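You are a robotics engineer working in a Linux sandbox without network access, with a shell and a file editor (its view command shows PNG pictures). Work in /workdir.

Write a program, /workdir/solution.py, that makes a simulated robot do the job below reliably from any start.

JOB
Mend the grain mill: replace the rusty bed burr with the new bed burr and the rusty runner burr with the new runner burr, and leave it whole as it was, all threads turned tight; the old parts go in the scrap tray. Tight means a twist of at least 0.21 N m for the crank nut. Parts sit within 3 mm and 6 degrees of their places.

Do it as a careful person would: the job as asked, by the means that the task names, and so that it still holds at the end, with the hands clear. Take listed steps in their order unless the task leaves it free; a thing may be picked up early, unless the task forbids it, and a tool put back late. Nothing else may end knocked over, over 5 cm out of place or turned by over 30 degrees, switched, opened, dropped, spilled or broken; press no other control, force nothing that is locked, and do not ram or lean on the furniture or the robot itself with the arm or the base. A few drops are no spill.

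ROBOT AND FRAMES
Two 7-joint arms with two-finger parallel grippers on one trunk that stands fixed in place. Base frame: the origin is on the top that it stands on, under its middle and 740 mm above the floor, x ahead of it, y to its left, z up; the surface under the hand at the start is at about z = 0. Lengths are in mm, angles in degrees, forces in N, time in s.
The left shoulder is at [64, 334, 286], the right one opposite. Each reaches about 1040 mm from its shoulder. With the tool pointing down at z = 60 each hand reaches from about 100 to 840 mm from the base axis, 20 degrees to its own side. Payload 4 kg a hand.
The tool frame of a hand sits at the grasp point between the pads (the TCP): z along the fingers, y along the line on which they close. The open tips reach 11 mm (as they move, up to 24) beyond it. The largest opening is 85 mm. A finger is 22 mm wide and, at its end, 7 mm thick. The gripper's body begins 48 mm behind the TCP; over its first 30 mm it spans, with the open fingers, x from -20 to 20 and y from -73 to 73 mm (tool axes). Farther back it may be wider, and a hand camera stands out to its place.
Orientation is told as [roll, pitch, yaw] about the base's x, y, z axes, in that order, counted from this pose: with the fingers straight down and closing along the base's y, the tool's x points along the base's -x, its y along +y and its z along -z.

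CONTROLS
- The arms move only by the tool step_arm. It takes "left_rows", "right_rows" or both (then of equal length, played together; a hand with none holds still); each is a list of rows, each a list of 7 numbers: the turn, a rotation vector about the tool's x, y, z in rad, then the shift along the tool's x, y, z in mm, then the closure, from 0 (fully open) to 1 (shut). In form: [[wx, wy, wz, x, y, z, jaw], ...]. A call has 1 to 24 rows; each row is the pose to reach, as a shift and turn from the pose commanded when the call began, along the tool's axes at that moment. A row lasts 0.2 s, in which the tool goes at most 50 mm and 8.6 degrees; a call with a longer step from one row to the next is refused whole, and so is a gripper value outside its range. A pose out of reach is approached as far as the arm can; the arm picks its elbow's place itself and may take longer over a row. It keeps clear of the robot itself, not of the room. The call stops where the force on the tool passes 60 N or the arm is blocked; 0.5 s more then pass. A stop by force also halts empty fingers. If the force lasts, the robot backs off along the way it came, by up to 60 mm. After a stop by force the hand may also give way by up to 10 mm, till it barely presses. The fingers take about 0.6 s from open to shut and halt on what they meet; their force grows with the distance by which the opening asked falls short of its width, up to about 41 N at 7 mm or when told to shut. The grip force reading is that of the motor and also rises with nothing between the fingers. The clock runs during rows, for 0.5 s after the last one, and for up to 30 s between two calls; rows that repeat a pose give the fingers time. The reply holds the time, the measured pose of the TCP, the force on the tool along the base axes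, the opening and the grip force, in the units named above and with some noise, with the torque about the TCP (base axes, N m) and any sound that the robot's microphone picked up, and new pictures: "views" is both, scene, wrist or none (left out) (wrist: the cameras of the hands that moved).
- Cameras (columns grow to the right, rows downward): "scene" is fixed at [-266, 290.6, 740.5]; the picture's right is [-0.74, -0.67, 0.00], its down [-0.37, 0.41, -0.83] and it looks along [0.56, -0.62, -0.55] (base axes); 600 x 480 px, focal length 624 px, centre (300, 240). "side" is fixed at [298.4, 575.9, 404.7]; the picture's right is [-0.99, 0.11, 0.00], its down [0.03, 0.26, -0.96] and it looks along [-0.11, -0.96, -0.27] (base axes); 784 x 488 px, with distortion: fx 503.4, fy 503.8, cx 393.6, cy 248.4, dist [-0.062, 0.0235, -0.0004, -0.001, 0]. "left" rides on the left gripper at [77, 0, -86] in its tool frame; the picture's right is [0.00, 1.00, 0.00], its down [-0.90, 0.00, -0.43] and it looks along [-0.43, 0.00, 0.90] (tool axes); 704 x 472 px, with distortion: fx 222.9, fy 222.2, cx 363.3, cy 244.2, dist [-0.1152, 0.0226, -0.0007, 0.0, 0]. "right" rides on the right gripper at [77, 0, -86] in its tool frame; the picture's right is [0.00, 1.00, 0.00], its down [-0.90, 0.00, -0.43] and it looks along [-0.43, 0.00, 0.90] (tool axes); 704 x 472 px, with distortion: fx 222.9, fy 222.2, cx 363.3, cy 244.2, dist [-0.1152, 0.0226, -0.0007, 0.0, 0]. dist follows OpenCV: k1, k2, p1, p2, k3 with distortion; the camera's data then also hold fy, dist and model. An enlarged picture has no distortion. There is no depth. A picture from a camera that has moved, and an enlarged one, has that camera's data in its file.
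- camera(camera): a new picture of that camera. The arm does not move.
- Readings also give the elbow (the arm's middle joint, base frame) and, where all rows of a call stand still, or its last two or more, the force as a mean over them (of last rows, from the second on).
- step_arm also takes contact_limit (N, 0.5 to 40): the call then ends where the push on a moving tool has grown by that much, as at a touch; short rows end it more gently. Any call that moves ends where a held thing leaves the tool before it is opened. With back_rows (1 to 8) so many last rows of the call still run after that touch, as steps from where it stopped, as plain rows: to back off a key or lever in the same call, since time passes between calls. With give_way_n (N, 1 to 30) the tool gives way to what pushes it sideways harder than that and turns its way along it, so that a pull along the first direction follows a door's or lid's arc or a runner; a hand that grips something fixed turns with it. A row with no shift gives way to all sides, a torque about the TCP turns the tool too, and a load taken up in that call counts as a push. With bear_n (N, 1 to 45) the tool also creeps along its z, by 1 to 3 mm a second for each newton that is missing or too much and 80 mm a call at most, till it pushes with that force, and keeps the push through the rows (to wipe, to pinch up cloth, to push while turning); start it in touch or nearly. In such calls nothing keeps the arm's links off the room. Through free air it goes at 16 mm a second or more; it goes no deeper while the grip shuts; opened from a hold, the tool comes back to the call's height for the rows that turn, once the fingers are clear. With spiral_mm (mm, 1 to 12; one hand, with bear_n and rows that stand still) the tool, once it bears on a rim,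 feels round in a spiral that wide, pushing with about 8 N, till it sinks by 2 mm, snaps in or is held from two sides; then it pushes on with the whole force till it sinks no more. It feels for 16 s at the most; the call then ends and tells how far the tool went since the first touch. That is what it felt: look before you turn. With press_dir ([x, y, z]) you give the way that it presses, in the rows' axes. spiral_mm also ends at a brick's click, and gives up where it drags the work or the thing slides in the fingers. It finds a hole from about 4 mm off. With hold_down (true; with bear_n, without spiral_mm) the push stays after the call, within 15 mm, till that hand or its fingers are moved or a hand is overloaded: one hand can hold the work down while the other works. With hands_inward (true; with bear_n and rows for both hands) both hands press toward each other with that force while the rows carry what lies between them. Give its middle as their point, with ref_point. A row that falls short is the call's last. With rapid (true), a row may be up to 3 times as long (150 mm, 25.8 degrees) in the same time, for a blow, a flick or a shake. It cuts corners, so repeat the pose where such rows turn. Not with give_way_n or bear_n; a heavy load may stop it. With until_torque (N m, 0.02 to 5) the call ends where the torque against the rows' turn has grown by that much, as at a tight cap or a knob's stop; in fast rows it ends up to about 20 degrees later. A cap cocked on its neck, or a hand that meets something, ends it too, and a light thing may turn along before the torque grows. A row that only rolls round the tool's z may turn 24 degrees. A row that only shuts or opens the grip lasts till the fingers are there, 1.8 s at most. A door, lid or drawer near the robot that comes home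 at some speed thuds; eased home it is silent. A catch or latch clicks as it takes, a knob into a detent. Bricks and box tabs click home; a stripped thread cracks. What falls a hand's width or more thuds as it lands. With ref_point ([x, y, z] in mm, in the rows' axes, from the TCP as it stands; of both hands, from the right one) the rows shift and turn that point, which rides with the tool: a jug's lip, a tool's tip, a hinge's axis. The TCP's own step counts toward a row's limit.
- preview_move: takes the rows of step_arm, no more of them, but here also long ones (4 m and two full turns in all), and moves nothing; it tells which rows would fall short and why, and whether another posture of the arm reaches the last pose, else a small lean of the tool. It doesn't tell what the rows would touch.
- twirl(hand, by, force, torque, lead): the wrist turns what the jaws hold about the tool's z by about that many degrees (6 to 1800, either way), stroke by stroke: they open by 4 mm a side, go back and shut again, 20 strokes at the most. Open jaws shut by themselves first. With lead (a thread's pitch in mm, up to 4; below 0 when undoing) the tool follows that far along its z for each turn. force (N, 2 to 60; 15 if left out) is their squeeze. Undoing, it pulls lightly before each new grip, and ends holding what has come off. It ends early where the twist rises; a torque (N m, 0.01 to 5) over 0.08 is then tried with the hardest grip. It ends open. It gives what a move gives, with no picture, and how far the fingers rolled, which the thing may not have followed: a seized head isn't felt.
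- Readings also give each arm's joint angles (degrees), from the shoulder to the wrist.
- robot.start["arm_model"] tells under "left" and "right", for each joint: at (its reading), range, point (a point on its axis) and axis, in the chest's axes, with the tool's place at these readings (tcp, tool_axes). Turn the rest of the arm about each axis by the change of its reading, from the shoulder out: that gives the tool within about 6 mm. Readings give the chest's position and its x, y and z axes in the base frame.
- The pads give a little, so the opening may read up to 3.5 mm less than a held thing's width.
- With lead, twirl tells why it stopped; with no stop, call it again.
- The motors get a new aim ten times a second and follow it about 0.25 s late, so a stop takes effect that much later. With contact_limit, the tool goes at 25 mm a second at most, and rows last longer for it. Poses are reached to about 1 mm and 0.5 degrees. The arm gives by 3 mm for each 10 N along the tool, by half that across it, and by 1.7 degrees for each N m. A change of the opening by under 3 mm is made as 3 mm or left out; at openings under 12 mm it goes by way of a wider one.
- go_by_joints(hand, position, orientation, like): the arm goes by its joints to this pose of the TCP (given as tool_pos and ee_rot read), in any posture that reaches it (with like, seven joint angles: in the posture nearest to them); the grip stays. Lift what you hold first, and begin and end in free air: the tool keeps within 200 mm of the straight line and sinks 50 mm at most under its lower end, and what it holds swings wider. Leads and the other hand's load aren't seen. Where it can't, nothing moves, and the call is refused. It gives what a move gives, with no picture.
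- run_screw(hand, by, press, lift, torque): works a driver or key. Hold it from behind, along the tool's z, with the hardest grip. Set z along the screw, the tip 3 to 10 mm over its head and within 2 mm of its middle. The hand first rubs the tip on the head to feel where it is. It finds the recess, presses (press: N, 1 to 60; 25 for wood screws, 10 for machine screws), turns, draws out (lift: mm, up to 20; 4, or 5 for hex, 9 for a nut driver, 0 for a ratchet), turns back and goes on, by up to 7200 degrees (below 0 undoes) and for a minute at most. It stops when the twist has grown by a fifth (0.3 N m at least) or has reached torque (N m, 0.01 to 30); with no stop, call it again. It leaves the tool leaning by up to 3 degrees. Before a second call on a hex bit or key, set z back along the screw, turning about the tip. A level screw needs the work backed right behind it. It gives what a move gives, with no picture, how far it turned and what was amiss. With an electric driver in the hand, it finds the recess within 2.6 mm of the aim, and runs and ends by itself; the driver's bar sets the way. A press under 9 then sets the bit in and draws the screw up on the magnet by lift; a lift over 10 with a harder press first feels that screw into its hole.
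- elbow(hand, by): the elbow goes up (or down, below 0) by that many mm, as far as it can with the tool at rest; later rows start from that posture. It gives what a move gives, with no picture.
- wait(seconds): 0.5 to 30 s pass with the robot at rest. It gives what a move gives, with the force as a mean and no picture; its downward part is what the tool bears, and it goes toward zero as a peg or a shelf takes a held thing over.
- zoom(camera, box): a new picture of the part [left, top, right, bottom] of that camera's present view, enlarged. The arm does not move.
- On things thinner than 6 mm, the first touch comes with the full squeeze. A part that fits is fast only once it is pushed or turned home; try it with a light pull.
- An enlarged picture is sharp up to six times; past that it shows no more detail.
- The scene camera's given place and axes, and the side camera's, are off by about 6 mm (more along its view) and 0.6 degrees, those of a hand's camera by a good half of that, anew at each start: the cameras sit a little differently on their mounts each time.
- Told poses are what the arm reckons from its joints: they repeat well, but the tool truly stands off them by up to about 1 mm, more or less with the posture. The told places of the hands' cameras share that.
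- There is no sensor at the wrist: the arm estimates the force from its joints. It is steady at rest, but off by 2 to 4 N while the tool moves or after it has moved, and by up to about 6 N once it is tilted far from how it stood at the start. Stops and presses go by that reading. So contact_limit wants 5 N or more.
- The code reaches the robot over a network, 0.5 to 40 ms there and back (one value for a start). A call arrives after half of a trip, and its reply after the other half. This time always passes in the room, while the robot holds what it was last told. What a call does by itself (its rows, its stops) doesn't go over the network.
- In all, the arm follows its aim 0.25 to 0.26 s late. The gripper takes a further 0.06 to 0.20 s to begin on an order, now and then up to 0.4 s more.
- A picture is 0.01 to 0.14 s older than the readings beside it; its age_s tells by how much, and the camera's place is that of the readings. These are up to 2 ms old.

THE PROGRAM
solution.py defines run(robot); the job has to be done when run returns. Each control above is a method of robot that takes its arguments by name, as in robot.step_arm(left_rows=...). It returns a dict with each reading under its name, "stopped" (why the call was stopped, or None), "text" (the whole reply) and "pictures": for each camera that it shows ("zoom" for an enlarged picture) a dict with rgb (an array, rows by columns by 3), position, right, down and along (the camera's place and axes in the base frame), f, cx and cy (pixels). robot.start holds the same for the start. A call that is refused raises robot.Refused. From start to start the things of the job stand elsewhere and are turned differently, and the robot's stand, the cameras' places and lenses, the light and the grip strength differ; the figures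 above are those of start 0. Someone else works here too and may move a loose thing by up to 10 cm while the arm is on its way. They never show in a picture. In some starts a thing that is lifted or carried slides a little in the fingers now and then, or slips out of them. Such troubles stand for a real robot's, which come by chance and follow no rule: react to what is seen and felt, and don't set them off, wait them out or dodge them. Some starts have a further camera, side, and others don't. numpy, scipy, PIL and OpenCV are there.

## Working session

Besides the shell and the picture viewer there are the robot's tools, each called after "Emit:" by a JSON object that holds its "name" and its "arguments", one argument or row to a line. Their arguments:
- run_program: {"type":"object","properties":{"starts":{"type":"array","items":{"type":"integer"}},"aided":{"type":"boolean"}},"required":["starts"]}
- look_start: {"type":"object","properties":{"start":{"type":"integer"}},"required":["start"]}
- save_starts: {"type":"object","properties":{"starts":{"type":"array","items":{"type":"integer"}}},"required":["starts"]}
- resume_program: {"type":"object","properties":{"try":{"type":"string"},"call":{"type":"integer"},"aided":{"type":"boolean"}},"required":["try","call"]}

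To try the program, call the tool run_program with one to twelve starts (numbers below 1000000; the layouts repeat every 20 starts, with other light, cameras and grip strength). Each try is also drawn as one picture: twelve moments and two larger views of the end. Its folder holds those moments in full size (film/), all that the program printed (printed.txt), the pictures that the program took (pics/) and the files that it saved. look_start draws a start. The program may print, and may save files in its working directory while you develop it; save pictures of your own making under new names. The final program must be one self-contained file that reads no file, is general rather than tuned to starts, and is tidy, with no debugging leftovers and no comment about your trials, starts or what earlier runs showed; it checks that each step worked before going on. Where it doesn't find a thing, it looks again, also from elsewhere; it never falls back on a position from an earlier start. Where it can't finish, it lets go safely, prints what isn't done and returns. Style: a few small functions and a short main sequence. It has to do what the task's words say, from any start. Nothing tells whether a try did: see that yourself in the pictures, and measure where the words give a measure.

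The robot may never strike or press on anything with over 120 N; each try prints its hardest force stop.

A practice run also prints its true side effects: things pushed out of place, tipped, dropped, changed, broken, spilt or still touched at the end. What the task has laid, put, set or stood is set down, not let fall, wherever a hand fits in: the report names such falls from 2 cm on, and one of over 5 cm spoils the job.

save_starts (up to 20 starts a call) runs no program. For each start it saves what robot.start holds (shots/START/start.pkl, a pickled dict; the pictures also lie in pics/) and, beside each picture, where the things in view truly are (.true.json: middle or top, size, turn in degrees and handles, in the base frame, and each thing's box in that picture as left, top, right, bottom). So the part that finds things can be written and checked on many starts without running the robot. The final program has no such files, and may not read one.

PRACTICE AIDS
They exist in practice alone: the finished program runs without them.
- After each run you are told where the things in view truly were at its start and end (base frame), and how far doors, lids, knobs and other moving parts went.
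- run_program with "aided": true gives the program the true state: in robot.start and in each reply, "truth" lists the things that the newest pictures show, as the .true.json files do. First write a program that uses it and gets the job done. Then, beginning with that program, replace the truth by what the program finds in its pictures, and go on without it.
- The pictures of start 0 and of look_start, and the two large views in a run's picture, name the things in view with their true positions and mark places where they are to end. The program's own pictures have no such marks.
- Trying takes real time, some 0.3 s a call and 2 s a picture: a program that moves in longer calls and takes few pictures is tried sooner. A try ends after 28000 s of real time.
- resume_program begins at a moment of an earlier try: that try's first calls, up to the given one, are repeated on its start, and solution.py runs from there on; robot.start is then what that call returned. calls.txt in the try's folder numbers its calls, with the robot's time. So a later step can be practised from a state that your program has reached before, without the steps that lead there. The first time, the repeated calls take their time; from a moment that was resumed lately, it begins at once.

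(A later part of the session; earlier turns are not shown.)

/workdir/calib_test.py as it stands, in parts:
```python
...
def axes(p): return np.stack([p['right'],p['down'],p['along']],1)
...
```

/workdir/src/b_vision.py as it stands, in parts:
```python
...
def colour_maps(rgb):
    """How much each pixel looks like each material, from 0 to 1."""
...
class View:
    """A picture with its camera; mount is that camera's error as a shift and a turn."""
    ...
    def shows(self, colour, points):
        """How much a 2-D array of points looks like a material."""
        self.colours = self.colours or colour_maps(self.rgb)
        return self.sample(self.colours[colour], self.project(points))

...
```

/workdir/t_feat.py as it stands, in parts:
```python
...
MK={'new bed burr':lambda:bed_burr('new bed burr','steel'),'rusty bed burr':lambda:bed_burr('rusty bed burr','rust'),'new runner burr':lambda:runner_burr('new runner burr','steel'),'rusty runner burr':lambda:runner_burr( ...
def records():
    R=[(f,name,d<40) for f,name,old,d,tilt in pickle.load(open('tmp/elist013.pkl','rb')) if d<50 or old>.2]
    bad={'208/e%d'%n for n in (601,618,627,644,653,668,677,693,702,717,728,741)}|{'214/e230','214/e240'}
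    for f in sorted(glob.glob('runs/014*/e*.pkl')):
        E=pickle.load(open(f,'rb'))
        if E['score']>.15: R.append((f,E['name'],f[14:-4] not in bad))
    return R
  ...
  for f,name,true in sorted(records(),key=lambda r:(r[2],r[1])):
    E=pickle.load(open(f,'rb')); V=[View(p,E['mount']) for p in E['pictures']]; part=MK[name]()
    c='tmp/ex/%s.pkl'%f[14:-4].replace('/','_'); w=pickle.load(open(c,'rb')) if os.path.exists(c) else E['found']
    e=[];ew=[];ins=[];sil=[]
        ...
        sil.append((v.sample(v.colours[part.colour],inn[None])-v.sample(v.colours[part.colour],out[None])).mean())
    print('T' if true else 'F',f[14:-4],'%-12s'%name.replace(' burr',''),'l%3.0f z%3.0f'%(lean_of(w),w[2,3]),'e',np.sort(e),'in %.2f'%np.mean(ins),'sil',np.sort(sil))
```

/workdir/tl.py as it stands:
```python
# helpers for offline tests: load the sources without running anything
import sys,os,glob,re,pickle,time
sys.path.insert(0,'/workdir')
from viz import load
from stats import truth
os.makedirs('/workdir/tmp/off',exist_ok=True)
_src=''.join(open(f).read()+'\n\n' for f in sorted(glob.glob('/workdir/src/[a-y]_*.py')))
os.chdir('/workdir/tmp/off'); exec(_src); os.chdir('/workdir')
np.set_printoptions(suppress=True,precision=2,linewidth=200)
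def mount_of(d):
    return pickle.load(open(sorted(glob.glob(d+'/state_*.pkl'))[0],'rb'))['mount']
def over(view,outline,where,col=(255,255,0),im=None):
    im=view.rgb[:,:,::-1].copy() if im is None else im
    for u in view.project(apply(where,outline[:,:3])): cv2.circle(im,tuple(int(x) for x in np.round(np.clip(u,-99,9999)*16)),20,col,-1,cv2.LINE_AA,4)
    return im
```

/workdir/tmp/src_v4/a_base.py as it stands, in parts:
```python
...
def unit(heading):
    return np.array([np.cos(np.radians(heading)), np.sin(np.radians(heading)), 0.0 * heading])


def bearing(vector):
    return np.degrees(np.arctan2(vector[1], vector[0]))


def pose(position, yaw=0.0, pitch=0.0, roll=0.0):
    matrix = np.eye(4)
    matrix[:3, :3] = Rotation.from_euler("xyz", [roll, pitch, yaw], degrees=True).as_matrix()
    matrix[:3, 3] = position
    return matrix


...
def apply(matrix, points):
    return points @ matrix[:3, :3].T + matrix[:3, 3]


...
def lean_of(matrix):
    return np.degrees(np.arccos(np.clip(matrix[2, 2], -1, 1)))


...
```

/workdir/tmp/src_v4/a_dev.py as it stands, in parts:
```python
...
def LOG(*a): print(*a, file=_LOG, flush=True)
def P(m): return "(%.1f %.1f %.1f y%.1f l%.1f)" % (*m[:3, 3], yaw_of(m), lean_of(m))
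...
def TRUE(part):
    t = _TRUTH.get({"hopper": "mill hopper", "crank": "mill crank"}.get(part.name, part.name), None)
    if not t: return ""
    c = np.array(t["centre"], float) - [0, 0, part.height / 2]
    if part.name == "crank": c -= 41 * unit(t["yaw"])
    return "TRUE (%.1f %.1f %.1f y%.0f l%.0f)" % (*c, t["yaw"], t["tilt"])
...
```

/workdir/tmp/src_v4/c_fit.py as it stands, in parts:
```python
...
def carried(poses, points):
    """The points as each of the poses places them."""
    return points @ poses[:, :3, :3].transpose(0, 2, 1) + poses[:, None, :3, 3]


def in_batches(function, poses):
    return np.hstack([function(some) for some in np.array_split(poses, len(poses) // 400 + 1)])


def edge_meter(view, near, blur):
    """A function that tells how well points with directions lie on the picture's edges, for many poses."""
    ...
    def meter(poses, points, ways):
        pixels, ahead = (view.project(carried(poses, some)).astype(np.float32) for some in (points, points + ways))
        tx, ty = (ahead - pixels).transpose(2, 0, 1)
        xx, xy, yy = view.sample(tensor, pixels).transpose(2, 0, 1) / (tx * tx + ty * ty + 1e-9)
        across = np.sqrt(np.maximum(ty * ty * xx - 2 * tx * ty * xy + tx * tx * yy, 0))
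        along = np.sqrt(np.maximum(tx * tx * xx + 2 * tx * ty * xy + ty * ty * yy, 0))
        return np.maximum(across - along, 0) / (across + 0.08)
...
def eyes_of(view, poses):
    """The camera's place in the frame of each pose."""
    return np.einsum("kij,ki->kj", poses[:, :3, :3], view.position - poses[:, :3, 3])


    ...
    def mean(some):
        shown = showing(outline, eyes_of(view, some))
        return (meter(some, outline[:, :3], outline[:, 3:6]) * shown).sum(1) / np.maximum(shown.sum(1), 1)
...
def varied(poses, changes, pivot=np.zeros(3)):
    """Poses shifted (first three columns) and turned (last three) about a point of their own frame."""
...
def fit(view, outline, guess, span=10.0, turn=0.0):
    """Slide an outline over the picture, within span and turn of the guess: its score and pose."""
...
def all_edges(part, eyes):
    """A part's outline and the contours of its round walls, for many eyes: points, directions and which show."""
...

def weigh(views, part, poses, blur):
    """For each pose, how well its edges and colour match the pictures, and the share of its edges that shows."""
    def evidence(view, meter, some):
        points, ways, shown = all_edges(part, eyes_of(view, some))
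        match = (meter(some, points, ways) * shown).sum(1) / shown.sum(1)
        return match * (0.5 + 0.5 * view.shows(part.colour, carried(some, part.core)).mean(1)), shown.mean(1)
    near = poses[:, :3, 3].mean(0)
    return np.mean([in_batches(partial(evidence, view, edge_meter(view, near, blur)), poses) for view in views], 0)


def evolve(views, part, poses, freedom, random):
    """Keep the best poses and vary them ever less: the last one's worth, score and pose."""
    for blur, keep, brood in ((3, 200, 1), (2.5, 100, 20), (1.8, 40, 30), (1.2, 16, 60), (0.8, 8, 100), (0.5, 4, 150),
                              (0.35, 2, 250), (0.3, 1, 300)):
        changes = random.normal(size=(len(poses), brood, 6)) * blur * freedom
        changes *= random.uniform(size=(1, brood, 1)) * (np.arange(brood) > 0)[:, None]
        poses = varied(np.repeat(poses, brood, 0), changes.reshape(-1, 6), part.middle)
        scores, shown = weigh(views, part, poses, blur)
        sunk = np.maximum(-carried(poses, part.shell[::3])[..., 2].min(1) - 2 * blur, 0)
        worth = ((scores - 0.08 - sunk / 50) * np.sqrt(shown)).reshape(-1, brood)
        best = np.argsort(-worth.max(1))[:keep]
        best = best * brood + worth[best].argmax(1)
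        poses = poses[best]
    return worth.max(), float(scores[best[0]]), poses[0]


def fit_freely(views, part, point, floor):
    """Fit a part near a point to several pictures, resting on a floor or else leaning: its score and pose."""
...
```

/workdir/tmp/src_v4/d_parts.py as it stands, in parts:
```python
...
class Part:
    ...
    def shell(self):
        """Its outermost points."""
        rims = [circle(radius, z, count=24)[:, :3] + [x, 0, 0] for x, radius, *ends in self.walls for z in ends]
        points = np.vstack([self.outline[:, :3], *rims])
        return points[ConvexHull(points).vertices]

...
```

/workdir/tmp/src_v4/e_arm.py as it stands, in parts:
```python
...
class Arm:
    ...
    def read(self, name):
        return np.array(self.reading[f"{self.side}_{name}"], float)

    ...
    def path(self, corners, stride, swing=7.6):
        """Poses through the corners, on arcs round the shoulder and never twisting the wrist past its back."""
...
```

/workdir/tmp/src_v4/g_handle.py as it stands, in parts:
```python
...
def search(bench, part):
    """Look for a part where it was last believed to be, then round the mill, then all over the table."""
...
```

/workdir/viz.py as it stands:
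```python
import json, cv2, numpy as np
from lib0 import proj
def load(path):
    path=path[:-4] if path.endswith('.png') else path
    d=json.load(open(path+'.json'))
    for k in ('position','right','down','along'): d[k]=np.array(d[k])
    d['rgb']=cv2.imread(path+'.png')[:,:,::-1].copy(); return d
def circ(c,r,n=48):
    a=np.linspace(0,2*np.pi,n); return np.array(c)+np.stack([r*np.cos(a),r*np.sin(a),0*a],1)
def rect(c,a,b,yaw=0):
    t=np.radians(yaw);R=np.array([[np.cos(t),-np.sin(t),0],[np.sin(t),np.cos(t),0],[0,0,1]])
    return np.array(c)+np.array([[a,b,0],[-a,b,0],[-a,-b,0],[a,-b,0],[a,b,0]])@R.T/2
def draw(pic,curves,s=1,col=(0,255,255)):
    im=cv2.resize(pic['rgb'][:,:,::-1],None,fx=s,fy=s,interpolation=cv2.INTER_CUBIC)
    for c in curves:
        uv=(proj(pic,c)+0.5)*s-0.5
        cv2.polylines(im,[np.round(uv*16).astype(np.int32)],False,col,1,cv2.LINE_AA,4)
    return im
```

```bash
cd /workdir && cat > t_tmp.py <<'EOF'
from t_feat import *
for f,name,true in sorted(records()):
    E=pickle.load(open(f,'rb')); V=[View(p,E['mount']) for p in E['pictures']]; part=MK[name]()
    c='tmp/ex/%s.pkl'%f[14:-4].replace('/','_'); w=pickle.load(open(c,'rb')) if os.path.exists(c) else E['found']
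    if not true or 4<lean_of(w)<176: continue
    if lean_of(w)>90 and 'bed' in name: w=w@part.handles[1].foot
    o=[fit(v,part.outline,w,3,2 if part.period else 0) for v in V]
    m=np.mean([x[1][:2,3] for x in o],0)
    print(f[14:-4],'%-10s'%name[:10],' | '.join('%.2f %5.1f %5.1f d%3.0f h%4.0f'%(x[0],*(x[1][:2,3]-m),np.linalg.norm(v.position-w[:3,3]),bearing(-v.axes[:,1])) for x,v in zip(o,V)),E['mount'][:3])
EOF
python3 t_tmp.py; grep -H calib runs/014*/log.txt | cut -c10-200
```

```text
103/e280 rusty bed  0.60   0.4  -0.2 d338 h -53 | 0.44  -0.0   0.7 d388 h  33 | 0.59  -0.4  -0.4 d389 h-137 [ 1.71  0.72 -0.35]
103/e353 new bed bu 0.66   0.1  -0.2 d338 h -60 | 0.60   0.9   0.8 d388 h -15 | 0.60  -1.0  -0.6 d368 h -60 [ 1.71  0.72 -0.35]
104/e191 new bed bu 0.59   0.5   0.0 d374 h -96 | 0.61  -0.5  -0.1 d345 h 179 | 0.60   0.0   0.1 d509 h -96 [ 0.72  3.89 -7.46]
104/e241 new runner 0.59   0.3  -0.5 d344 h -64 | 0.60   0.4   0.4 d397 h  21 | 0.55  -0.7   0.1 d395 h-149 [ 0.72  3.89 -7.46]
104/e289 hopper     0.52   0.7  -0.3 d346 h -21 | 0.54  -0.5   0.2 d397 h-107 | 0.61  -0.3   0.1 d395 h  63 [ 0.72  3.89 -7.46]
104/e319 hopper     0.54   0.5   0.2 d346 h -19 | 0.54  -0.2  -0.4 d395 h-106 | 0.57  -0.2   0.3 d395 h  65 [ 0.72  3.89 -7.46]
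105/e221 rusty runn 0.52   1.0  -1.1 d338 h -77 | 0.54  -2.2   0.9 d389 h-163 | 0.53   1.1   0.2 d444 h -77 [-0.45  0.41 -0.29]
105/e290 new bed bu 0.61  -0.4   0.1 d341 h -66 | 0.56   1.5  -0.7 d391 h  19 | 0.57  -1.0   0.6 d392 h-152 [-0.45  0.41 -0.29]
105/e362 hopper     0.48  -0.0  -0.9 d338 h -69 | 0.68   1.2   1.5 d392 h  17 | 0.53  -1.2  -0.6 d366 h-114 [-0.45  0.41 -0.29]
108/e059 new bed bu 0.72   0.1  -0.2 d336 h -69 | 0.65   0.1   1.0 d386 h-155 | 0.61  -0.2  -0.8 d387 h  15 [0.29 0.19 2.45]
109/e138 hopper     0.54   0.3  -0.4 d339 h -66 | 0.59  -0.9  -0.5 d391 h-151 | 0.67   0.5   0.8 d391 h  19 [ 2.09  3.1  -0.22]
109/e186 rusty bed  0.61  -0.5   0.0 d341 h -67 | 0.62   0.4  -0.0 d444 h -67 | 0.58   0.1  -0.0 d392 h-153 [ 2.09  3.1  -0.22]
109/e276 new bed bu 0.72   0.0  -0.1 d340 h   5 | 0.63   0.0  -0.2 d444 h   5 | 0.66  -0.0   0.3 d443 h   5 [ 2.09  3.1  -0.22]
109/e373 new runner 0.61   0.5  -0.3 d339 h -46 | 0.52  -0.8  -0.8 d389 h-131 | 0.60   0.3   1.1 d392 h  39 [ 2.09  3.1  -0.22]
111/e077 new bed bu 0.69   0.6  -0.2 d344 h  -5 | 0.59  -0.5  -0.7 d394 h -89 | 0.65  -0.1   1.0 d393 h  80 [-0.11 -0.86 -5.85]
112/e279 hopper     0.51  -0.0  -0.3 d334 h -16 | 0.56   0.3  -0.2 d393 h -61 | 0.64  -0.3   0.5 d385 h  29 [1.97 1.23 2.61]
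112/e402 crank nut  0.45   0.2   0.0 d335 h -74 | 0.48  -0.1   0.8 d387 h  11 | 0.49  -0.1  -0.8 d387 h-159 [1.97 1.23 2.61]
115/e152 crank nut  0.47   0.2  -0.1 d334 h -30 | 0.49   0.4   0.1 d386 h  56 | 0.46  -0.6  -0.1 d387 h-115 [1.01 2.32 3.39]
115/e306 crank      0.53   0.0   0.6 d334 h   6 | 0.52  -0.3  -0.5 d388 h -79 | 0.61   0.3  -0.1 d383 h  91 [1.01 2.32 3.39]
117/e194 hopper     0.49   0.2  -0.1 d334 h -46 | 0.54  -0.3   0.2 d384 h-131 | 0.60   0.0  -0.1 d385 h  39 [-0.67  1.83  3.37]
117/e223 rusty runn 0.55   1.0   0.6 d365 h -71 | 0.62  -0.3  -0.9 d438 h -71 | 0.63  -0.7   0.4 d393 h -71 [-0.67  1.83  3.37]
119/e189 new bed bu 0.63  -0.0  -0.4 d360 h -56 | 0.61   0.1   0.7 d371 h  34 | 0.66  -0.1  -0.3 d367 h -11 [-0.66 -0.31 -5.02]
203/e188 new bed bu 0.69   0.3  -0.3 d345 h -45 | 0.60  -1.1  -0.4 d395 h -90 | 0.61   0.8   0.8 d396 h  -1 [-0.54 -0.35 -7.4 ]
203/e216 new bed bu 0.70   0.2  -0.3 d344 h -41 | 0.62  -0.8  -0.2 d396 h -86 | 0.63   0.6   0.6 d396 h   4 [-0.54 -0.35 -7.4 ]
204/e196 new bed bu 0.57  -0.1   0.2 d389 h-103 | 0.57  -0.4  -0.9 d384 h -58 | 0.63   0.5   0.8 d365 h-148 [4.02 3.34 2.95]
204/e266 new bed bu 0.72   0.1  -0.7 d335 h -13 | 0.58   1.5  -0.0 d385 h  73 | 0.61  -1.5   0.8 d389 h -97 [4.02 3.34 2.95]
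205/e289 hopper     0.51   0.3  -0.2 d341 h -61 | 0.59  -0.7   0.8 d390 h-146 | 0.66   0.3  -0.6 d392 h  24 [-0.47 -0.05 -4.21]
208/e200 new bed bu 0.66   0.3  -0.0 d344 h-109 | 0.57  -0.9  -0.8 d394 h-154 | 0.59   0.5   0.8 d395 h -64 [-1.72 -1.41 -4.96]
208/e231 new bed bu 0.71   1.2   0.2 d343 h -20 | 0.64   0.6  -1.6 d392 h-105 | 0.66  -1.9   1.4 d393 h  65 [-1.72 -1.41 -4.96]
208/e335 hopper     0.55   0.8  -0.0 d341 h   6 | 0.49   0.5  -0.1 d409 h   6 | 0.64  -1.3   0.1 d389 h  92 [-1.72 -1.41 -4.96]
208/e395 crank nut  0.48   0.5   0.3 d342 h -29 | 0.47   1.0  -1.1 d392 h-115 | 0.50  -1.6   0.8 d394 h  56 [-1.72 -1.41 -4.96]
208/e481 crank nut  0.46   0.2   0.8 d342 h  19 | 0.48   1.4  -0.6 d393 h -66 | 0.50  -1.6  -0.2 d393 h 104 [-1.72 -1.41 -4.96]
208/e513 crank nut  0.39   0.7   0.3 d327 h -27 | 0.40   0.6  -1.5 d379 h-113 | 0.45  -1.3   1.2 d380 h  57 [-1.72 -1.41 -4.96]
214/e127 hopper     0.54  -0.3   0.1 d296 h -63 | 0.59   0.6  -0.5 d295 h -64 | 0.56  -0.3   0.4 d291 h -63 [ 1.35  2.25 -2.55]
214/e297 new bed bu 0.56   0.3  -1.0 d370 h -92 | 0.62   0.2  -0.6 d445 h -92 | 0.58  -0.4   1.5 d367 h-177 [ 1.35  2.25 -2.55]
start202/log.txt:calib [-2.0100e+00 -1.0100e+00  5.3900e+00  2.0000e-02  6.0000e-02 -1.0000e-01
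start203/log.txt:calib [-5.4000e-01 -3.5000e-01 -7.4000e+00 -4.0000e-01  1.5000e-01 -4.2000e-01
start204/log.txt:calib [ 4.0200e+00  3.3400e+00  2.9500e+00 -5.0000e-02  4.9000e-01  2.3000e-01
start205/log.txt:calib [-4.7000e-01 -5.0000e-02 -4.2100e+00 -1.6000e-01 -1.3000e-01 -1.7000e-01
start206/log.txt:calib [ 2.0200e+00  4.2300e+00 -7.4700e+00 -3.1000e-01  0.0000e+00  1.6000e-01
start208/log.txt:calib [-1.7200e+00 -1.4100e+00 -4.9600e+00  3.5000e-01  4.0000e-02  1.0000e-02
start209/log.txt:calib [-3.1900e+00  4.0000e-01  2.3500e+00 -3.1000e-01 -5.0000e-01  1.0000e-02
start212/log.txt:calib [ 6.6000e-01 -3.5000e-01 -3.1500e+00 -9.0000e-02 -2.0000e-02 -7.0000e-02
start214/log.txt:calib [ 1.3500e+00  2.2500e+00 -2.5500e+00 -1.0000e-02 -2.0000e-02  0.0000e+00
start217/log.txt:calib [-1.7200e+00  3.4500e+00 -5.3500e+00 -1.0000e-01 -1.1000e-01 -5.0000e-02
start218/log.txt:calib [ 4.0000e-01  2.0500e+00  7.0000e-02  6.0000e-02  8.0000e-02 -5.0000e-01
start220/log.txt:calib [ 3.1800e+00  2.1700e+00 -4.3000e+00 -1.1000e-01 -8.0000e-02 -3.4000e-01
```

```bash
cd /workdir && python3 - <<'EOF'
p='src/c_fit.py'; s=open(p).read()
old=s[s.index('def weigh('):s.index('def evolve(')]
new='''def stands_out(view, part, poses, step):
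    """How much more of the part's colour lies just inside its silhouette than just outside it."""
    ray = poses[:, :3, 3].mean(0) - view.position
    ways = np.cross(ray, unit(np.arange(0, 360, 22.5)).T @ view.axes.T)
    ways /= np.linalg.norm(ways, axis=1, keepdims=True)
    points = carried(poses, part.shell[::2])
    rim = np.take_along_axis(points, (points @ ways.T).argmax(1)[..., None], 1)
    return (view.shows(part.colour, rim - step * ways) - view.shows(part.colour, rim + step * ways)).mean(1)


def weigh(views, part, poses, blur):
    """For each pose, how well its edges and colour match the pictures, and the share of its edges that shows."""
    def evidence(view, meter, some):
        points, ways, shown = all_edges(part, eyes_of(view, some))
        edges = (meter(some, points, ways) * shown).sum(1) / shown.sum(1)
        colour = view.shows(part.colour, carried(some, part.core)).mean(1)
        return edges * (1 + colour) / 2 + 0.2 * stands_out(view, part, some, 1.5 + blur), shown.mean(1)
    near = poses[:, :3, 3].mean(0)
    return np.mean([in_batches(partial(evidence, view, edge_meter(view, near, blur)), poses) for view in views], 0)


'''
s=s.replace(old,new)
open(p,'w').write(s)
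EOF
cat > t_feat2.py <<'EOF'
from t_feat import *
import tl
os.makedirs('tmp/ex2',exist_ok=True)
for f,name,true in records()[int(sys.argv[1])::2]:
    key=f[14:-4]
    if len(sys.argv)>2 and not re.search(sys.argv[2],key+name): continue
    if key in ('106/e088','117/e273'): true=False
    E=pickle.load(open(f,'rb')); V=[View(p,E['mount']) for p in E['pictures']]; part=MK[name](); z=E['point'][2]; t0=time.time()
    floor=E.get('floor',0 if z<70 else 81 if z<130 else part.seat_z)
    s,w=fit_freely(V,part,E['point'],floor); r,l=tl._FREE
    pickle.dump(w,open('tmp/ex2/%s.pkl'%key.replace('/','_'),'wb'))
    steps=np.linspace(-2.5,2.5,11); P_=varied(w,[[x,y,0,0,0,0] for x in steps for y in steps])
    per=[weigh([v],part,P_,.35)[0].max() for v in V]
    t=E['truth'].get({"hopper":"mill hopper","crank":"mill crank"}.get(name,name)); e=np.linalg.norm(apply(w,np.array([41.*(name=='crank'),0,part.height/2]))-t['centre']) if t else np.nan
    print('T' if (e<8 if t else true) else 'F',key,'%-12s'%name.replace(' burr',''),'l%3.0f z%3.0f'%(lean_of(w),w[2,3]),'L' if w is l[2] else 'R','%.2f'%s,np.sort(per),'true l%s err %.1f'%(t and t['tilt'],e),'%.0fs'%(time.time()-t0),flush=True)
    ims=[]
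    for v in V:
        p,_,sh=all_edges(part,eyes_of(v,w[None])); o=np.c_[p[0][sh[0]],np.zeros((sh.sum(),9))]; im=over(v,o,w); h,wd=im.shape[:2]; m=min(h,wd)
        ims.append(cv2.resize(im[(h-m)//2:(h+m)//2,(wd-m)//2:(wd+m)//2],(330,330),interpolation=cv2.INTER_AREA))
    cv2.imwrite('tmp/ex2/%s.jpg'%key.replace('/','_'),np.hstack(ims))
EOF
(python3 t_feat2.py 0 > tmp/f0.txt 2>&1 & python3 t_feat2.py 1 > tmp/f1.txt 2>&1; wait); cat tmp/f0.txt tmp/f1.txt | sort -k1,1 -k3,4
```

```text
Still running in the background as job /tmp/bash_jobs.1000/416c5279046f (pid 6022).
```

```bash
cd /workdir; cat /tmp/bash_jobs.1000/416c5279046f/rc 2>/dev/null; ps aux | grep t_feat2 | head -3; cat tmp/f0.txt tmp/f1.txt | sort -k1,1 -k3,4
```

```text
agent     6163  0.0  0.0   4320  2688 ?        S    11:02   0:00 grep t_feat2
F 111/e194 crank        l 82 z 14 L 0.58 [0.55 0.59 0.6 ] true l0 err 354.0 27s
F 111/e204 crank        l 56 z152 L 0.25 [0.2  0.23 0.35] true l0 err 63.6 32s
F 115/e181 crank        l  0 z  0 R 0.24 [0.15 0.28 0.31] true l82 err 348.9 21s
F 103/e128 crank nut    l 90 z 15 R 0.29 [0.23 0.29 0.53] true l0 err 2437.6 21s
F 117/e124 crank nut    l 77 z 12 L 0.30 [0.35 0.38 0.42] true l0 err 2346.7 20s
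F 106/e078 new bed      l  0 z  0 R 0.68 [0.78 0.83 0.84] true l0 err 73.7 19s
F 106/e088 new bed      l180 z 12 R 0.09 [0.1  0.1  0.11] true l0 err 37.4 22s
F 101/e058 new runner   l  0 z  0 R 0.19 [0.13 0.24 0.25] true l112 err 28.7 14s
F 101/e067 new runner   l  0 z  0 R 0.18 [0.15 0.21 0.24] true l112 err 28.5 13s
F 101/e258 new runner   l111 z 31 R 0.19 [0.15 0.2  0.28] true l112 err 27.1 16s
F 101/e284 new runner   l  7 z  4 L 0.22 [0.19 0.21 0.27] true l112 err 29.6 17s
F 101/e294 new runner   l 91 z 29 R 0.20 [0.14 0.21 0.32] true l112 err 565.8 18s
F 101/e350 new runner   l 15 z  7 L 0.22 [0.17 0.24 0.28] true l112 err 32.9 19s
F 101/e448 new runner   l  0 z  0 R 0.18 [0.13 0.17 0.25] true l112 err 29.8 20s
F 106/e265 new runner   l  0 z  0 R 0.30 [0.27 0.29 0.41] true l0 err 644.2 20s
F 108/e317 new runner   l 95 z 28 L 0.23 [0.16 0.22 0.37] true l112 err 496.3 24s
F 109/e532 new runner   l109 z 37 L 0.29 [0.2  0.33 0.38] true l112 err 344.9 20s
F 119/e241 new runner   l 89 z 32 L 0.30 [0.22 0.36 0.37] true l112 err 220.9 17s
F 117/e264 rusty bed    l  0 z  0 R 0.66 [0.66 0.67 0.69] true l0 err 165.5 15s
F 117/e273 rusty bed    l 10 z 74 L 0.09 [0.09 0.11 0.11] true l0 err 20.1 15s
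T 103/e158 crank        l  0 z  0 R 0.63 [0.63 0.66 0.74] true l0 err 2.6 24s
T 105/e118 crank        l 61 z 10 L 0.60 [0.56 0.6  0.68] true l60 err 4.3 22s
T 105/e153 crank        l 82 z 15 R 0.48 [0.49 0.53 0.55] true l82 err 0.7 22s
T 112/e321 crank        l 82 z 15 R 0.49 [0.43 0.56 0.62] true l82 err 4.2 28s
T 112/e351 crank        l  0 z  0 R 0.58 [0.59 0.64 0.72] true l0 err 2.1 21s
T 115/e190 crank        l 81 z 92 L 0.48 [0.51 0.52 0.53] true l82 err 2.1 19s
T 115/e306 crank        l  3 z  1 R 0.60 [0.57 0.61 0.7 ] true l0 err 2.1 20s
T 115/e339 crank        l 90 z 15 R 0.48 [0.44 0.47 0.6 ] true l82 err 3.7 21s
T 117/e154 crank        l164 z 16 R 0.60 [0.54 0.6  0.65] true l163 err 1.4 20s
T 117/e164 crank        l164 z 16 R 0.60 [0.56 0.61 0.65] true l163 err 1.7 19s
T 112/e402 crank nut    l  0 z  0 R 0.56 [0.67 0.69 0.71] true l0 err 1.6 18s
T 115/e123 crank nut    l 90 z 15 R 0.60 [0.57 0.61 0.64] true l90 err 1.4 19s
T 115/e152 crank nut    l  0 z  0 R 0.63 [0.66 0.67 0.7 ] true l0 err 1.5 19s
T 103/e187 hopper       l 95 z 39 R 0.49 [0.41 0.56 0.57] true l93 err 2.4 18s
T 104/e289 hopper       l  0 z  0 R 0.52 [0.47 0.55 0.58] true l0 err 1.1 20s
T 104/e319 hopper       l  0 z  0 R 0.51 [0.5  0.52 0.54] true l0 err 1.5 20s
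T 105/e362 hopper       l  0 z  0 R 0.42 [0.42 0.52 0.58] true l0 err 1.9 19s
T 109/e138 hopper       l  0 z  0 R 0.47 [0.42 0.51 0.61] true l0 err 1.1 22s
T 112/e279 hopper       l  0 z  0 R 0.52 [0.45 0.55 0.58] true l0 err 2.1 23s
T 115/e443 hopper       l 94 z 39 R 0.48 [0.47 0.49 0.57] true l93 err 2.1 17s
T 117/e194 hopper       l  0 z -0 R 0.52 [0.47 0.55 0.57] true l0 err 1.1 18s
T 205/e289 hopper       l  0 z -0 R 0.49 [0.43 0.57 0.6 ] true lNone err nan 17s
T 112/e231 hopper       l102 z 43 R 0.44 [0.45 0.49 0.55] true l103 err 1.9 23s
T 103/e353 new bed      l  0 z  0 R 0.65 [0.74 0.75 0.84] true l0 err 1.6 19s
T 104/e191 new bed      l180 z 12 R 0.72 [0.75 0.77 0.78] true l0 err 1.2 24s
T 105/e290 new bed      l  1 z -4 L 0.62 [0.71 0.73 0.81] true l0 err 4.4 20s
T 108/e059 new bed      l  0 z  0 R 0.69 [0.79 0.84 0.89] true l0 err 1.2 20s
T 109/e276 new bed      l180 z 12 R 0.66 [0.8  0.82 0.89] true l0 err 1.5 20s
T 111/e077 new bed      l  0 z  0 R 0.76 [0.77 0.82 0.88] true l0 err 7.2 21s
T 119/e189 new bed      l180 z 12 R 0.76 [0.78 0.78 0.86] true l0 err 1.6 14s
T 203/e188 new bed      l  0 z  0 R 0.64 [0.74 0.74 0.84] true lNone err nan 14s
T 203/e216 new bed      l180 z 12 R 0.70 [0.76 0.77 0.87] true lNone err nan 16s
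T 204/e196 new bed      l  0 z  0 R 0.65 [0.72 0.76 0.8 ] true lNone err nan 16s
T 204/e266 new bed      l180 z 12 R 0.59 [0.78 0.81 0.89] true lNone err nan 17s
T 208/e200 new bed      l180 z  9 L 0.66 [0.75 0.77 0.84] true lNone err nan 16s
T 208/e231 new bed      l  0 z  0 R 0.48 [0.7  0.78 0.88] true lNone err nan 16s
T 101/e212 new runner   l112 z 31 L 0.38 [0.37 0.4  0.42] true l112 err 0.7 15s
T 101/e439 new runner   l111 z 28 L 0.27 [0.3  0.38 0.39] true l112 err 4.4 20s
T 104/e241 new runner   l  0 z  0 R 0.57 [0.54 0.56 0.66] true l0 err 2.0 19s
T 108/e114 new runner   l111 z 31 R 0.41 [0.32 0.51 0.56] true l112 err 0.5 26s
T 108/e261 new runner   l111 z 31 R 0.42 [0.29 0.54 0.54] true l112 err 0.3 25s
T 108/e432 new runner   l111 z 31 R 0.40 [0.37 0.49 0.61] true l112 err 0.4 24s
T 109/e373 new runner   l  0 z  0 R 0.55 [0.51 0.53 0.7 ] true l0 err 1.6 21s
T 109/e412 new runner   l111 z 31 R 0.48 [0.38 0.51 0.57] true l112 err 2.1 20s
T 119/e250 new runner   l111 z 31 R 0.42 [0.4  0.48 0.5 ] true l112 err 1.6 16s
T 103/e280 rusty bed    l  0 z  0 R 0.59 [0.46 0.74 0.75] true l180 err 2.2 18s
T 109/e186 rusty bed    l  0 z -3 L 0.73 [0.74 0.75 0.79] true l0 err 3.1 17s
T 103/e245 rusty runner l109 z 31 R 0.47 [0.48 0.5  0.51] true l109 err 2.3 27s
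T 105/e221 rusty runner l  0 z  0 R 0.50 [0.58 0.61 0.64] true l0 err 3.2 22s
T 117/e223 rusty runner l  0 z  0 R 0.55 [0.61 0.64 0.67] true l0 err 5.0 20s
```

```bash
cd /workdir && while [ ! -f /tmp/bash_jobs.1000/416c5279046f/rc ]; do sleep 5; done; cat tmp/f0.txt tmp/f1.txt | grep " 2[01][0-9]/" | grep -v "T 20[345]" | sort -k1,1 -k3,4; python3 -c "
import cv2,numpy as np
fs=['208_e%d'%n for n in (395,424,451,481,513,541,573,591)]
ims=[cv2.resize(cv2.imread('tmp/ex2/%s.jpg'%f),(780,260)) for f in fs]
cv2.imwrite('tmp/a.png',np.vstack([np.hstack(ims[i:i+2]) for i in range(0,8,2)]))
"
```

```text
F 208/e601 crank nut    l 90 z 15 R 0.32 [0.27 0.31 0.52] true lNone err nan 15s
F 208/e618 crank nut    l 88 z 16 L 0.24 [0.03 0.35 0.35] true lNone err nan 16s
F 208/e627 crank nut    l 90 z 15 R 0.30 [0.24 0.27 0.51] true lNone err nan 14s
F 208/e644 crank nut    l 91 z 16 L 0.19 [0.16 0.21 0.35] true lNone err nan 17s
F 208/e653 crank nut    l 78 z 13 L 0.29 [0.25 0.35 0.47] true lNone err nan 16s
F 208/e677 crank nut    l117 z 24 L 0.15 [0.04 0.05 0.37] true lNone err nan 17s
F 208/e702 crank nut    l113 z 18 L 0.16 [0.04 0.26 0.35] true lNone err nan 17s
F 208/e728 crank nut    l115 z 27 L 0.31 [0.05 0.47 0.53] true lNone err nan 14s
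F 208/e741 crank nut    l 10 z158 L 0.22 [0.2  0.23 0.26] true lNone err nan 15s
F 214/e240 new bed      l 91 z 29 R 0.34 [0.13 0.32 0.68] true lNone err nan 12s
T 208/e395 crank nut    l180 z 15 R 0.35 [0.48 0.49 0.5 ] true lNone err nan 18s
T 208/e424 crank nut    l 90 z 15 R 0.45 [0.56 0.63 0.65] true lNone err nan 17s
T 208/e451 crank nut    l 90 z 15 R 0.45 [0.48 0.61 0.62] true lNone err nan 17s
T 208/e481 crank nut    l180 z 15 R 0.33 [0.45 0.5  0.5 ] true lNone err nan 16s
T 208/e513 crank nut    l180 z 15 R 0.43 [0.64 0.65 0.67] true lNone err nan 15s
T 208/e541 crank nut    l 90 z 15 R 0.42 [0.5  0.57 0.59] true lNone err nan 16s
T 208/e573 crank nut    l 90 z 15 R 0.34 [0.29 0.43 0.58] true lNone err nan 14s
T 208/e591 crank nut    l 90 z 15 R 0.38 [0.43 0.43 0.6 ] true lNone err nan 14s
T 218/e091 crank nut    l  5 z181 L 0.70 [0.71 0.71 0.71] true lNone err nan 13s
T 208/e335 hopper       l  0 z  0 R 0.48 [0.48 0.53 0.6 ] true lNone err nan 16s
T 214/e127 hopper       l  0 z 81 R 0.42 [0.43 0.44 0.45] true lNone err nan 12s
T 208/e200 new bed      l180 z  9 L 0.66 [0.75 0.77 0.84] true lNone err nan 16s
T 208/e231 new bed      l  0 z  0 R 0.48 [0.7  0.78 0.88] true lNone err nan 16s
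T 214/e297 new bed      l  0 z  0 R 0.60 [0.72 0.75 0.76] true lNone err nan 12s
```

View /workdir/tmp/a.png

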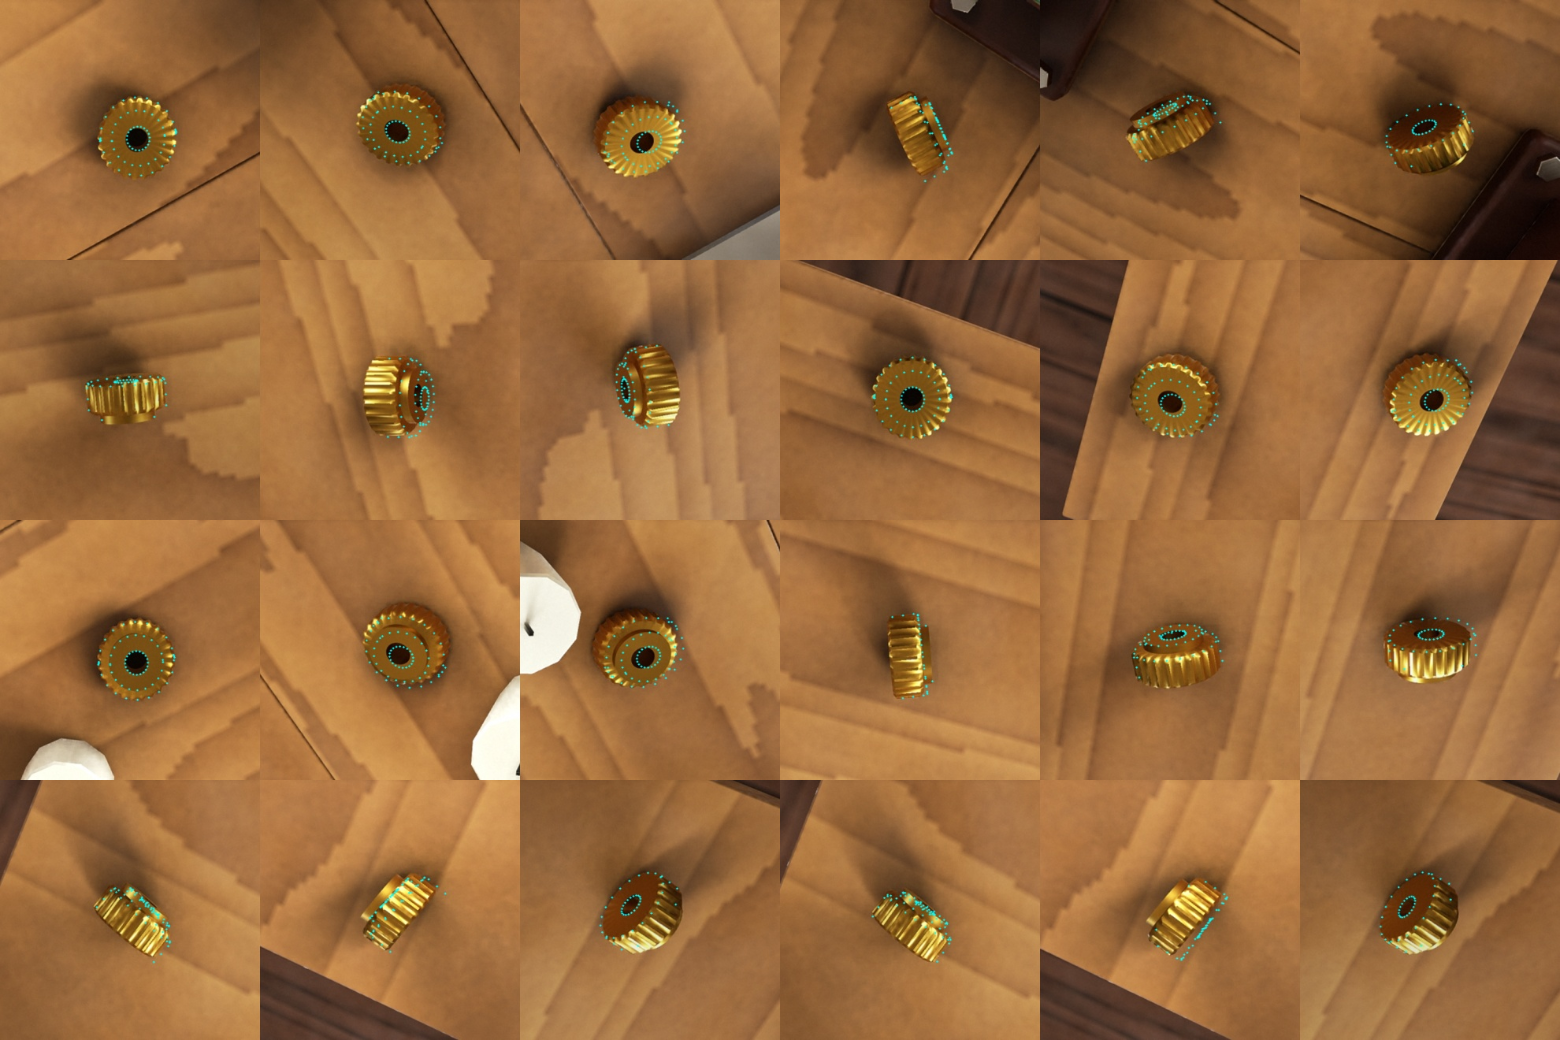

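```bash
cd /workdir && python3 - <<'EOF'
p='src/c_fit.py'; s=open(p).read()
s=s[:s.index('def weigh(')]+'''def weigh(views, part, poses, blur):
    """For each pose, how well its edges and colour match the pictures, and the share of its edges that shows."""
    def evidence(view, meter, some):
        points, ways, shown = all_edges(part, eyes_of(view, some))
        edges = (meter(some, points, ways) * shown).sum(1) / shown.sum(1)
        score = edges * (1 + view.shows(part.colour, carried(some, part.core)).mean(1)) / 2
        if part.colour != "steel":      # steel mirrors the colour of the table
            score += (stands_out(view, part, some, 1.5 + blur) - 0.3) / 5
        return score, shown.mean(1)
    near = poses[:, :3, 3].mean(0)
    return np.mean([in_batches(partial(evidence, view, edge_meter(view, near, blur)), poses) for view in views], 0)


def evolve(views, part, poses, freedom, random):
    """Keep the best poses and vary them ever less, till one is left."""
    for blur, keep, brood in ((3, 200, 1), (2.5, 100, 20), (1.8, 40, 30), (1.2, 16, 60), (0.8, 8, 100), (0.5, 4, 150),
                              (0.4, 1, 200)):
        changes = random.normal(size=(len(poses), brood, 6)) * blur * np.array(freedom)
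        changes *= random.uniform(size=(1, brood, 1)) * (np.arange(brood) > 0)[:, None]
        poses = varied(np.repeat(poses, brood, 0), changes.reshape(-1, 6), part.middle)
        scores, shown = weigh(views, part, poses, blur)
        sunk = np.maximum(-carried(poses, part.shell[::3])[..., 2].min(1) - 2 * blur, 0)
        worth = ((scores - 0.08 - sunk / 50) * np.sqrt(shown)).reshape(-1, brood)
        best = np.argsort(-worth.max(1))[:keep]
        poses = poses[best * brood + worth[best].argmax(1)]
    return poses[0]


def verdict(views, part, where):
    """How well all pictures agree with a pose if each may be a little off: its worth, its score and the pose."""
    steps = np.linspace(-2.5, 2.5, 11)
    poses = varied(where, [[x, y, 0, 0, 0, 0] for x in steps for y in steps])
    scores, shown = np.array([weigh([view], part, poses, 0.35).max(1) for view in views]).T
    score = float(np.exp(np.log(np.maximum(scores, 0.02)).mean()))
    return (score - 0.08) * np.sqrt(shown.mean()), score, where


def resting_poses(part, point, floor, random, count=9000):
    """Random poses near a point, in which a part rests on a floor with a face of its hull."""
    hull = ConvexHull(part.shell)
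    corners = hull.points[hull.simplices]
    areas = np.linalg.norm(np.cross(corners[:, 1] - corners[:, 0], corners[:, 2] - corners[:, 0]), axis=1)
    faces = hull.equations[random.choice(len(areas), count, p=areas / areas.sum())]
    faces[::4] = [0, 0, -1, 0]
    poses = np.tile(np.eye(4), (count, 1, 1))
    angles = [-bearing(faces.T), 180 - np.degrees(np.arccos(np.clip(faces[:, 2], -1, 1))), random.uniform(0, 360, count)]
    poses[:, :3, :3] = Rotation.from_euler("zyz", np.transpose(angles), degrees=True).as_matrix()
    poses[:, :3, 3] = point + random.normal(size=(count, 3)) * 11 - poses[:, :3, :3] @ part.middle
    poses[:, 2, 3] = floor - faces[:, 3]
    return poses


def fit_freely(views, part, point, floor):
    """Fit a part near a point to several pictures, resting either way round or else leaning: its score and pose."""
    random, sliding, tipping = np.random.default_rng(0), (1.5, 1.5, 0, 0, 0, 5), (1.2, 1.2, 1.2, 3, 3, 3)
    poses = resting_poses(part, point, floor, random)
    first = evolve(views, part, poses, sliding, random)
    second = evolve(views, part, poses[poses[:, :3, 2] @ first[:3, 2] < 0.5], sliding, random)
    resting = max((verdict(views, part, where) for where in (first, second)), key=lambda found: found[0])
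    poses[::6] = resting[2]
    poses = varied(poses, random.normal(size=(len(poses), 6)) * [4, 4, 7, 20, 20, 10] + [0, 0, 5, 0, 0, 0], part.middle)
    leaning = verdict(views, part, evolve(views, part, poses, tipping, random))
    _FREE[:] = [verdict(views, part, first), verdict(views, part, second), leaning]  # DEV
    LOG("free fits", *["%.3f %.2f %s" % (*f[:2], P(f[2])) for f in _FREE])  # DEV
    return (leaning if leaning[0] > 1.15 * resting[0] else resting)[1:]
'''
open(p,'w').write(s)
p='t_feat2.py'; s=open(p).read()
s=s.replace("r,l=tl._FREE","a,b,l=tl._FREE").replace("'%.2f'%s,np.sort(per),","'%.2f |'%s,' '.join('%.2f/l%.0f'%(x[0],lean_of(x[2])) for x in (a,b,l)),")
s=s.replace("    per=[weigh([v],part,P_,.35)[0].max() for v in V]\n","")
open(p,'w').write(s)
EOF
(python3 t_feat2.py 0 > tmp/f0.txt 2>&1 & python3 t_feat2.py 1 > tmp/f1.txt 2>&1; wait) > /dev/null 2>&1 &
sleep 1; python3 -c "
import cv2,glob,numpy as np
fs=sorted(glob.glob('runs/014_start209/pics/*_left.png')); print(fs)
cv2.imwrite('tmp/a.png',cv2.imread([f for f in fs if int(f.split('/')[-1][:3])>80][0]))"
```

```text
['runs/014_start209/pics/000_left.png', 'runs/014_start209/pics/005_left.png', 'runs/014_start209/pics/007_left.png', 'runs/014_start209/pics/011_left.png', 'runs/014_start209/pics/014_left.png', 'runs/014_start209/pics/017_left.png', 'runs/014_start209/pics/021_left.png', 'runs/014_start209/pics/026_left.png', 'runs/014_start209/pics/103_left.png', 'runs/014_start209/pics/123_left.png', 'runs/014_start209/pics/142_left.png', 'runs/014_start209/pics/161_left.png', 'runs/014_start209/pics/182_left.png', 'runs/014_start209/pics/211_left.png', 'runs/014_start209/pics/384_left.png']
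```

View /workdir/tmp/a.png

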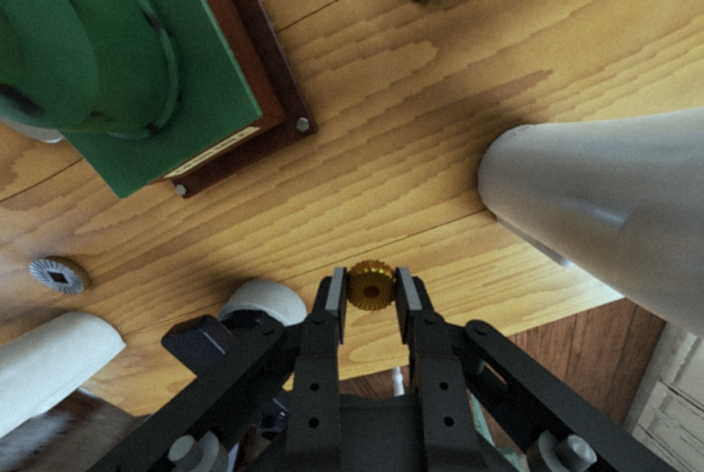

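```bash
cd /workdir && cat > t_cast.py <<'EOF'
from tl import *
for d in sorted(glob.glob('runs/01[2-4]_start*')):
    fs=sorted(glob.glob(d+'/pics/*_left.png'))
    if len(fs)<6: continue
    G=[];W=[];F=[]
    for f in fs[:7]:
        rgb=cv2.imread(f)[:,:,::-1].astype(np.float32); r,g,b=np.log(rgb+6).transpose(2,0,1); u,v=r-g,g-b
        body=np.s_[400:470,300:420]; G.append((np.median(u[body]),np.median(v[body]),np.median(g[body])))
        m=(u+v>.45)&(u>.02)&(v>.35)&(v>u)&(rgb.max(2)>90)&(v<1.1)
        W.append((np.median(u[m]),np.median(v[m]),np.percentile(u[m],10))); F.append(colour_maps(rgb.astype(np.uint8))['wood'][m].mean())
    G=np.array(G);W=np.array(W)
    print(d[-3:],'body',np.median(G,0),'+-',G.std(0)[:2],'wood',np.median(W,0),'diff',np.median(W,0)[:2]-np.median(G,0)[:2],'wood map %.2f'%np.mean(F))
EOF
python3 t_cast.py
```

```text
102 body [0.06 0.06 3.93] +- [0.02 0.02] wood [0.35 0.55 0.24] diff [0.29 0.49] wood map 0.98
103 body [0.   0.04 3.66] +- [0.02 0.01] wood [0.34 0.54 0.23] diff [0.34 0.5 ] wood map 0.98
104 body [0.07 0.07 3.87] +- [0.04 0.03] wood [0.37 0.56 0.24] diff [0.3  0.49] wood map 0.98
105 body [0.09 0.04 3.93] +- [0.03 0.03] wood [0.32 0.53 0.19] diff [0.23 0.49] wood map 0.97
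106 body [0.08 0.07 4.08] +- [0.02 0.02] wood [0.39 0.56 0.24] diff [0.31 0.49] wood map 0.98
107 body [0.   0.03 4.17] +- [0.03 0.03] wood [0.32 0.54 0.21] diff [0.32 0.51] wood map 0.98
108 body [0.04 0.05 4.2 ] +- [0.02 0.01] wood [0.37 0.54 0.23] diff [0.33 0.49] wood map 0.98
109 body [0.06 0.06 4.01] +- [0.03 0.03] wood [0.37 0.55 0.24] diff [0.31 0.49] wood map 0.98
111 body [0.04 0.04 3.74] +- [0.02 0.02] wood [0.38 0.57 0.27] diff [0.33 0.53] wood map 0.99
112 body [0.03 0.01 4.23] +- [0.02 0.02] wood [0.35 0.51 0.23] diff [0.32 0.5 ] wood map 0.98
113 body [0.08 0.04 3.87] +- [0.03 0.02] wood [0.38 0.54 0.25] diff [0.3 0.5] wood map 0.98
117 body [0.04 0.06 3.87] +- [0.02 0.02] wood [0.35 0.55 0.23] diff [0.31 0.5 ] wood map 0.98
101 body [0.09 0.06 3.97] +- [0.02 0.01] wood [0.39 0.55 0.27] diff [0.3  0.49] wood map 0.99
103 body [0.   0.04 3.69] +- [0.02 0.01] wood [0.34 0.54 0.23] diff [0.34 0.5 ] wood map 0.98
104 body [0.07 0.07 3.87] +- [0.04 0.03] wood [0.37 0.56 0.24] diff [0.3  0.49] wood map 0.98
105 body [0.09 0.04 3.93] +- [0.03 0.03] wood [0.32 0.53 0.19] diff [0.23 0.49] wood map 0.97
106 body [0.08 0.07 4.08] +- [0.02 0.02] wood [0.39 0.56 0.24] diff [0.31 0.5 ] wood map 0.98
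108 body [0.04 0.05 4.23] +- [0.02 0.01] wood [0.37 0.54 0.23] diff [0.33 0.49] wood map 0.98
109 body [0.06 0.06 3.99] +- [0.03 0.03] wood [0.37 0.55 0.24] diff [0.31 0.49] wood map 0.98
111 body [0.05 0.04 3.74] +- [0.02 0.02] wood [0.38 0.57 0.27] diff [0.33 0.53] wood map 0.99
112 body [0.03 0.01 4.22] +- [0.02 0.02] wood [0.35 0.51 0.23] diff [0.32 0.5 ] wood map 0.98
115 body [0.01 0.05 4.17] +- [0.02 0.02] wood [0.33 0.54 0.21] diff [0.31 0.49] wood map 0.98
117 body [0.04 0.06 3.85] +- [0.02 0.02] wood [0.35 0.55 0.23] diff [0.31 0.5 ] wood map 0.98
119 body [0.03 0.02 4.06] +- [0.02 0.02] wood [0.34 0.51 0.22] diff [0.31 0.49] wood map 0.98
202 body [0.08 0.03 4.19] +- [0.02 0.01] wood [0.39 0.51 0.25] diff [0.31 0.49] wood map 0.98
203 body [0.03 0.06 3.71] +- [0.02 0.01] wood [0.37 0.57 0.25] diff [0.33 0.51] wood map 0.99
204 body [ 0.   -0.01  3.99] +- [0.03 0.03] wood [0.32 0.49 0.21] diff [0.32 0.51] wood map 0.98
205 body [0.03 0.   3.97] +- [0.02 0.02] wood [0.33 0.49 0.2 ] diff [0.3  0.49] wood map 0.98
206 body [-0.02 -0.03  3.89] +- [0.02 0.01] wood [0.3  0.48 0.18] diff [0.32 0.5 ] wood map 0.97
208 body [0.03 0.02 3.95] +- [0.03 0.01] wood [0.36 0.53 0.22] diff [0.33 0.51] wood map 0.98
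209 body [-0.11  0.    3.89] +- [0.03 0.02] wood [0.23 0.49 0.13] diff [0.34 0.49] wood map 0.81
212 body [0.07 0.08 3.87] +- [0.02 0.02] wood [0.35 0.57 0.23] diff [0.28 0.49] wood map 0.98
214 body [0.02 0.02 3.78] +- [0.03 0.03] wood [0.35 0.54 0.22] diff [0.32 0.52] wood map 0.98
217 body [0.08 0.08 4.13] +- [0.02 0.02] wood [0.37 0.56 0.24] diff [0.29 0.48] wood map 0.98
218 body [0.03 0.02 4.01] +- [0.02 0.02] wood [0.34 0.52 0.24] diff [0.31 0.5 ] wood map 0.98
220 body [0.08 0.1  4.08] +- [0.03 0.02] wood [0.31 0.56 0.21] diff [0.23 0.46] wood map 0.98
```

```bash
cd /workdir && while pgrep -f t_feat2.py >/dev/null; do sleep 10; [ $SECONDS -gt 560 ] && break; done; wc -l tmp/f0.txt tmp/f1.txt
```

```text
  4 tmp/f0.txt
  4 tmp/f1.txt
  8 total
```

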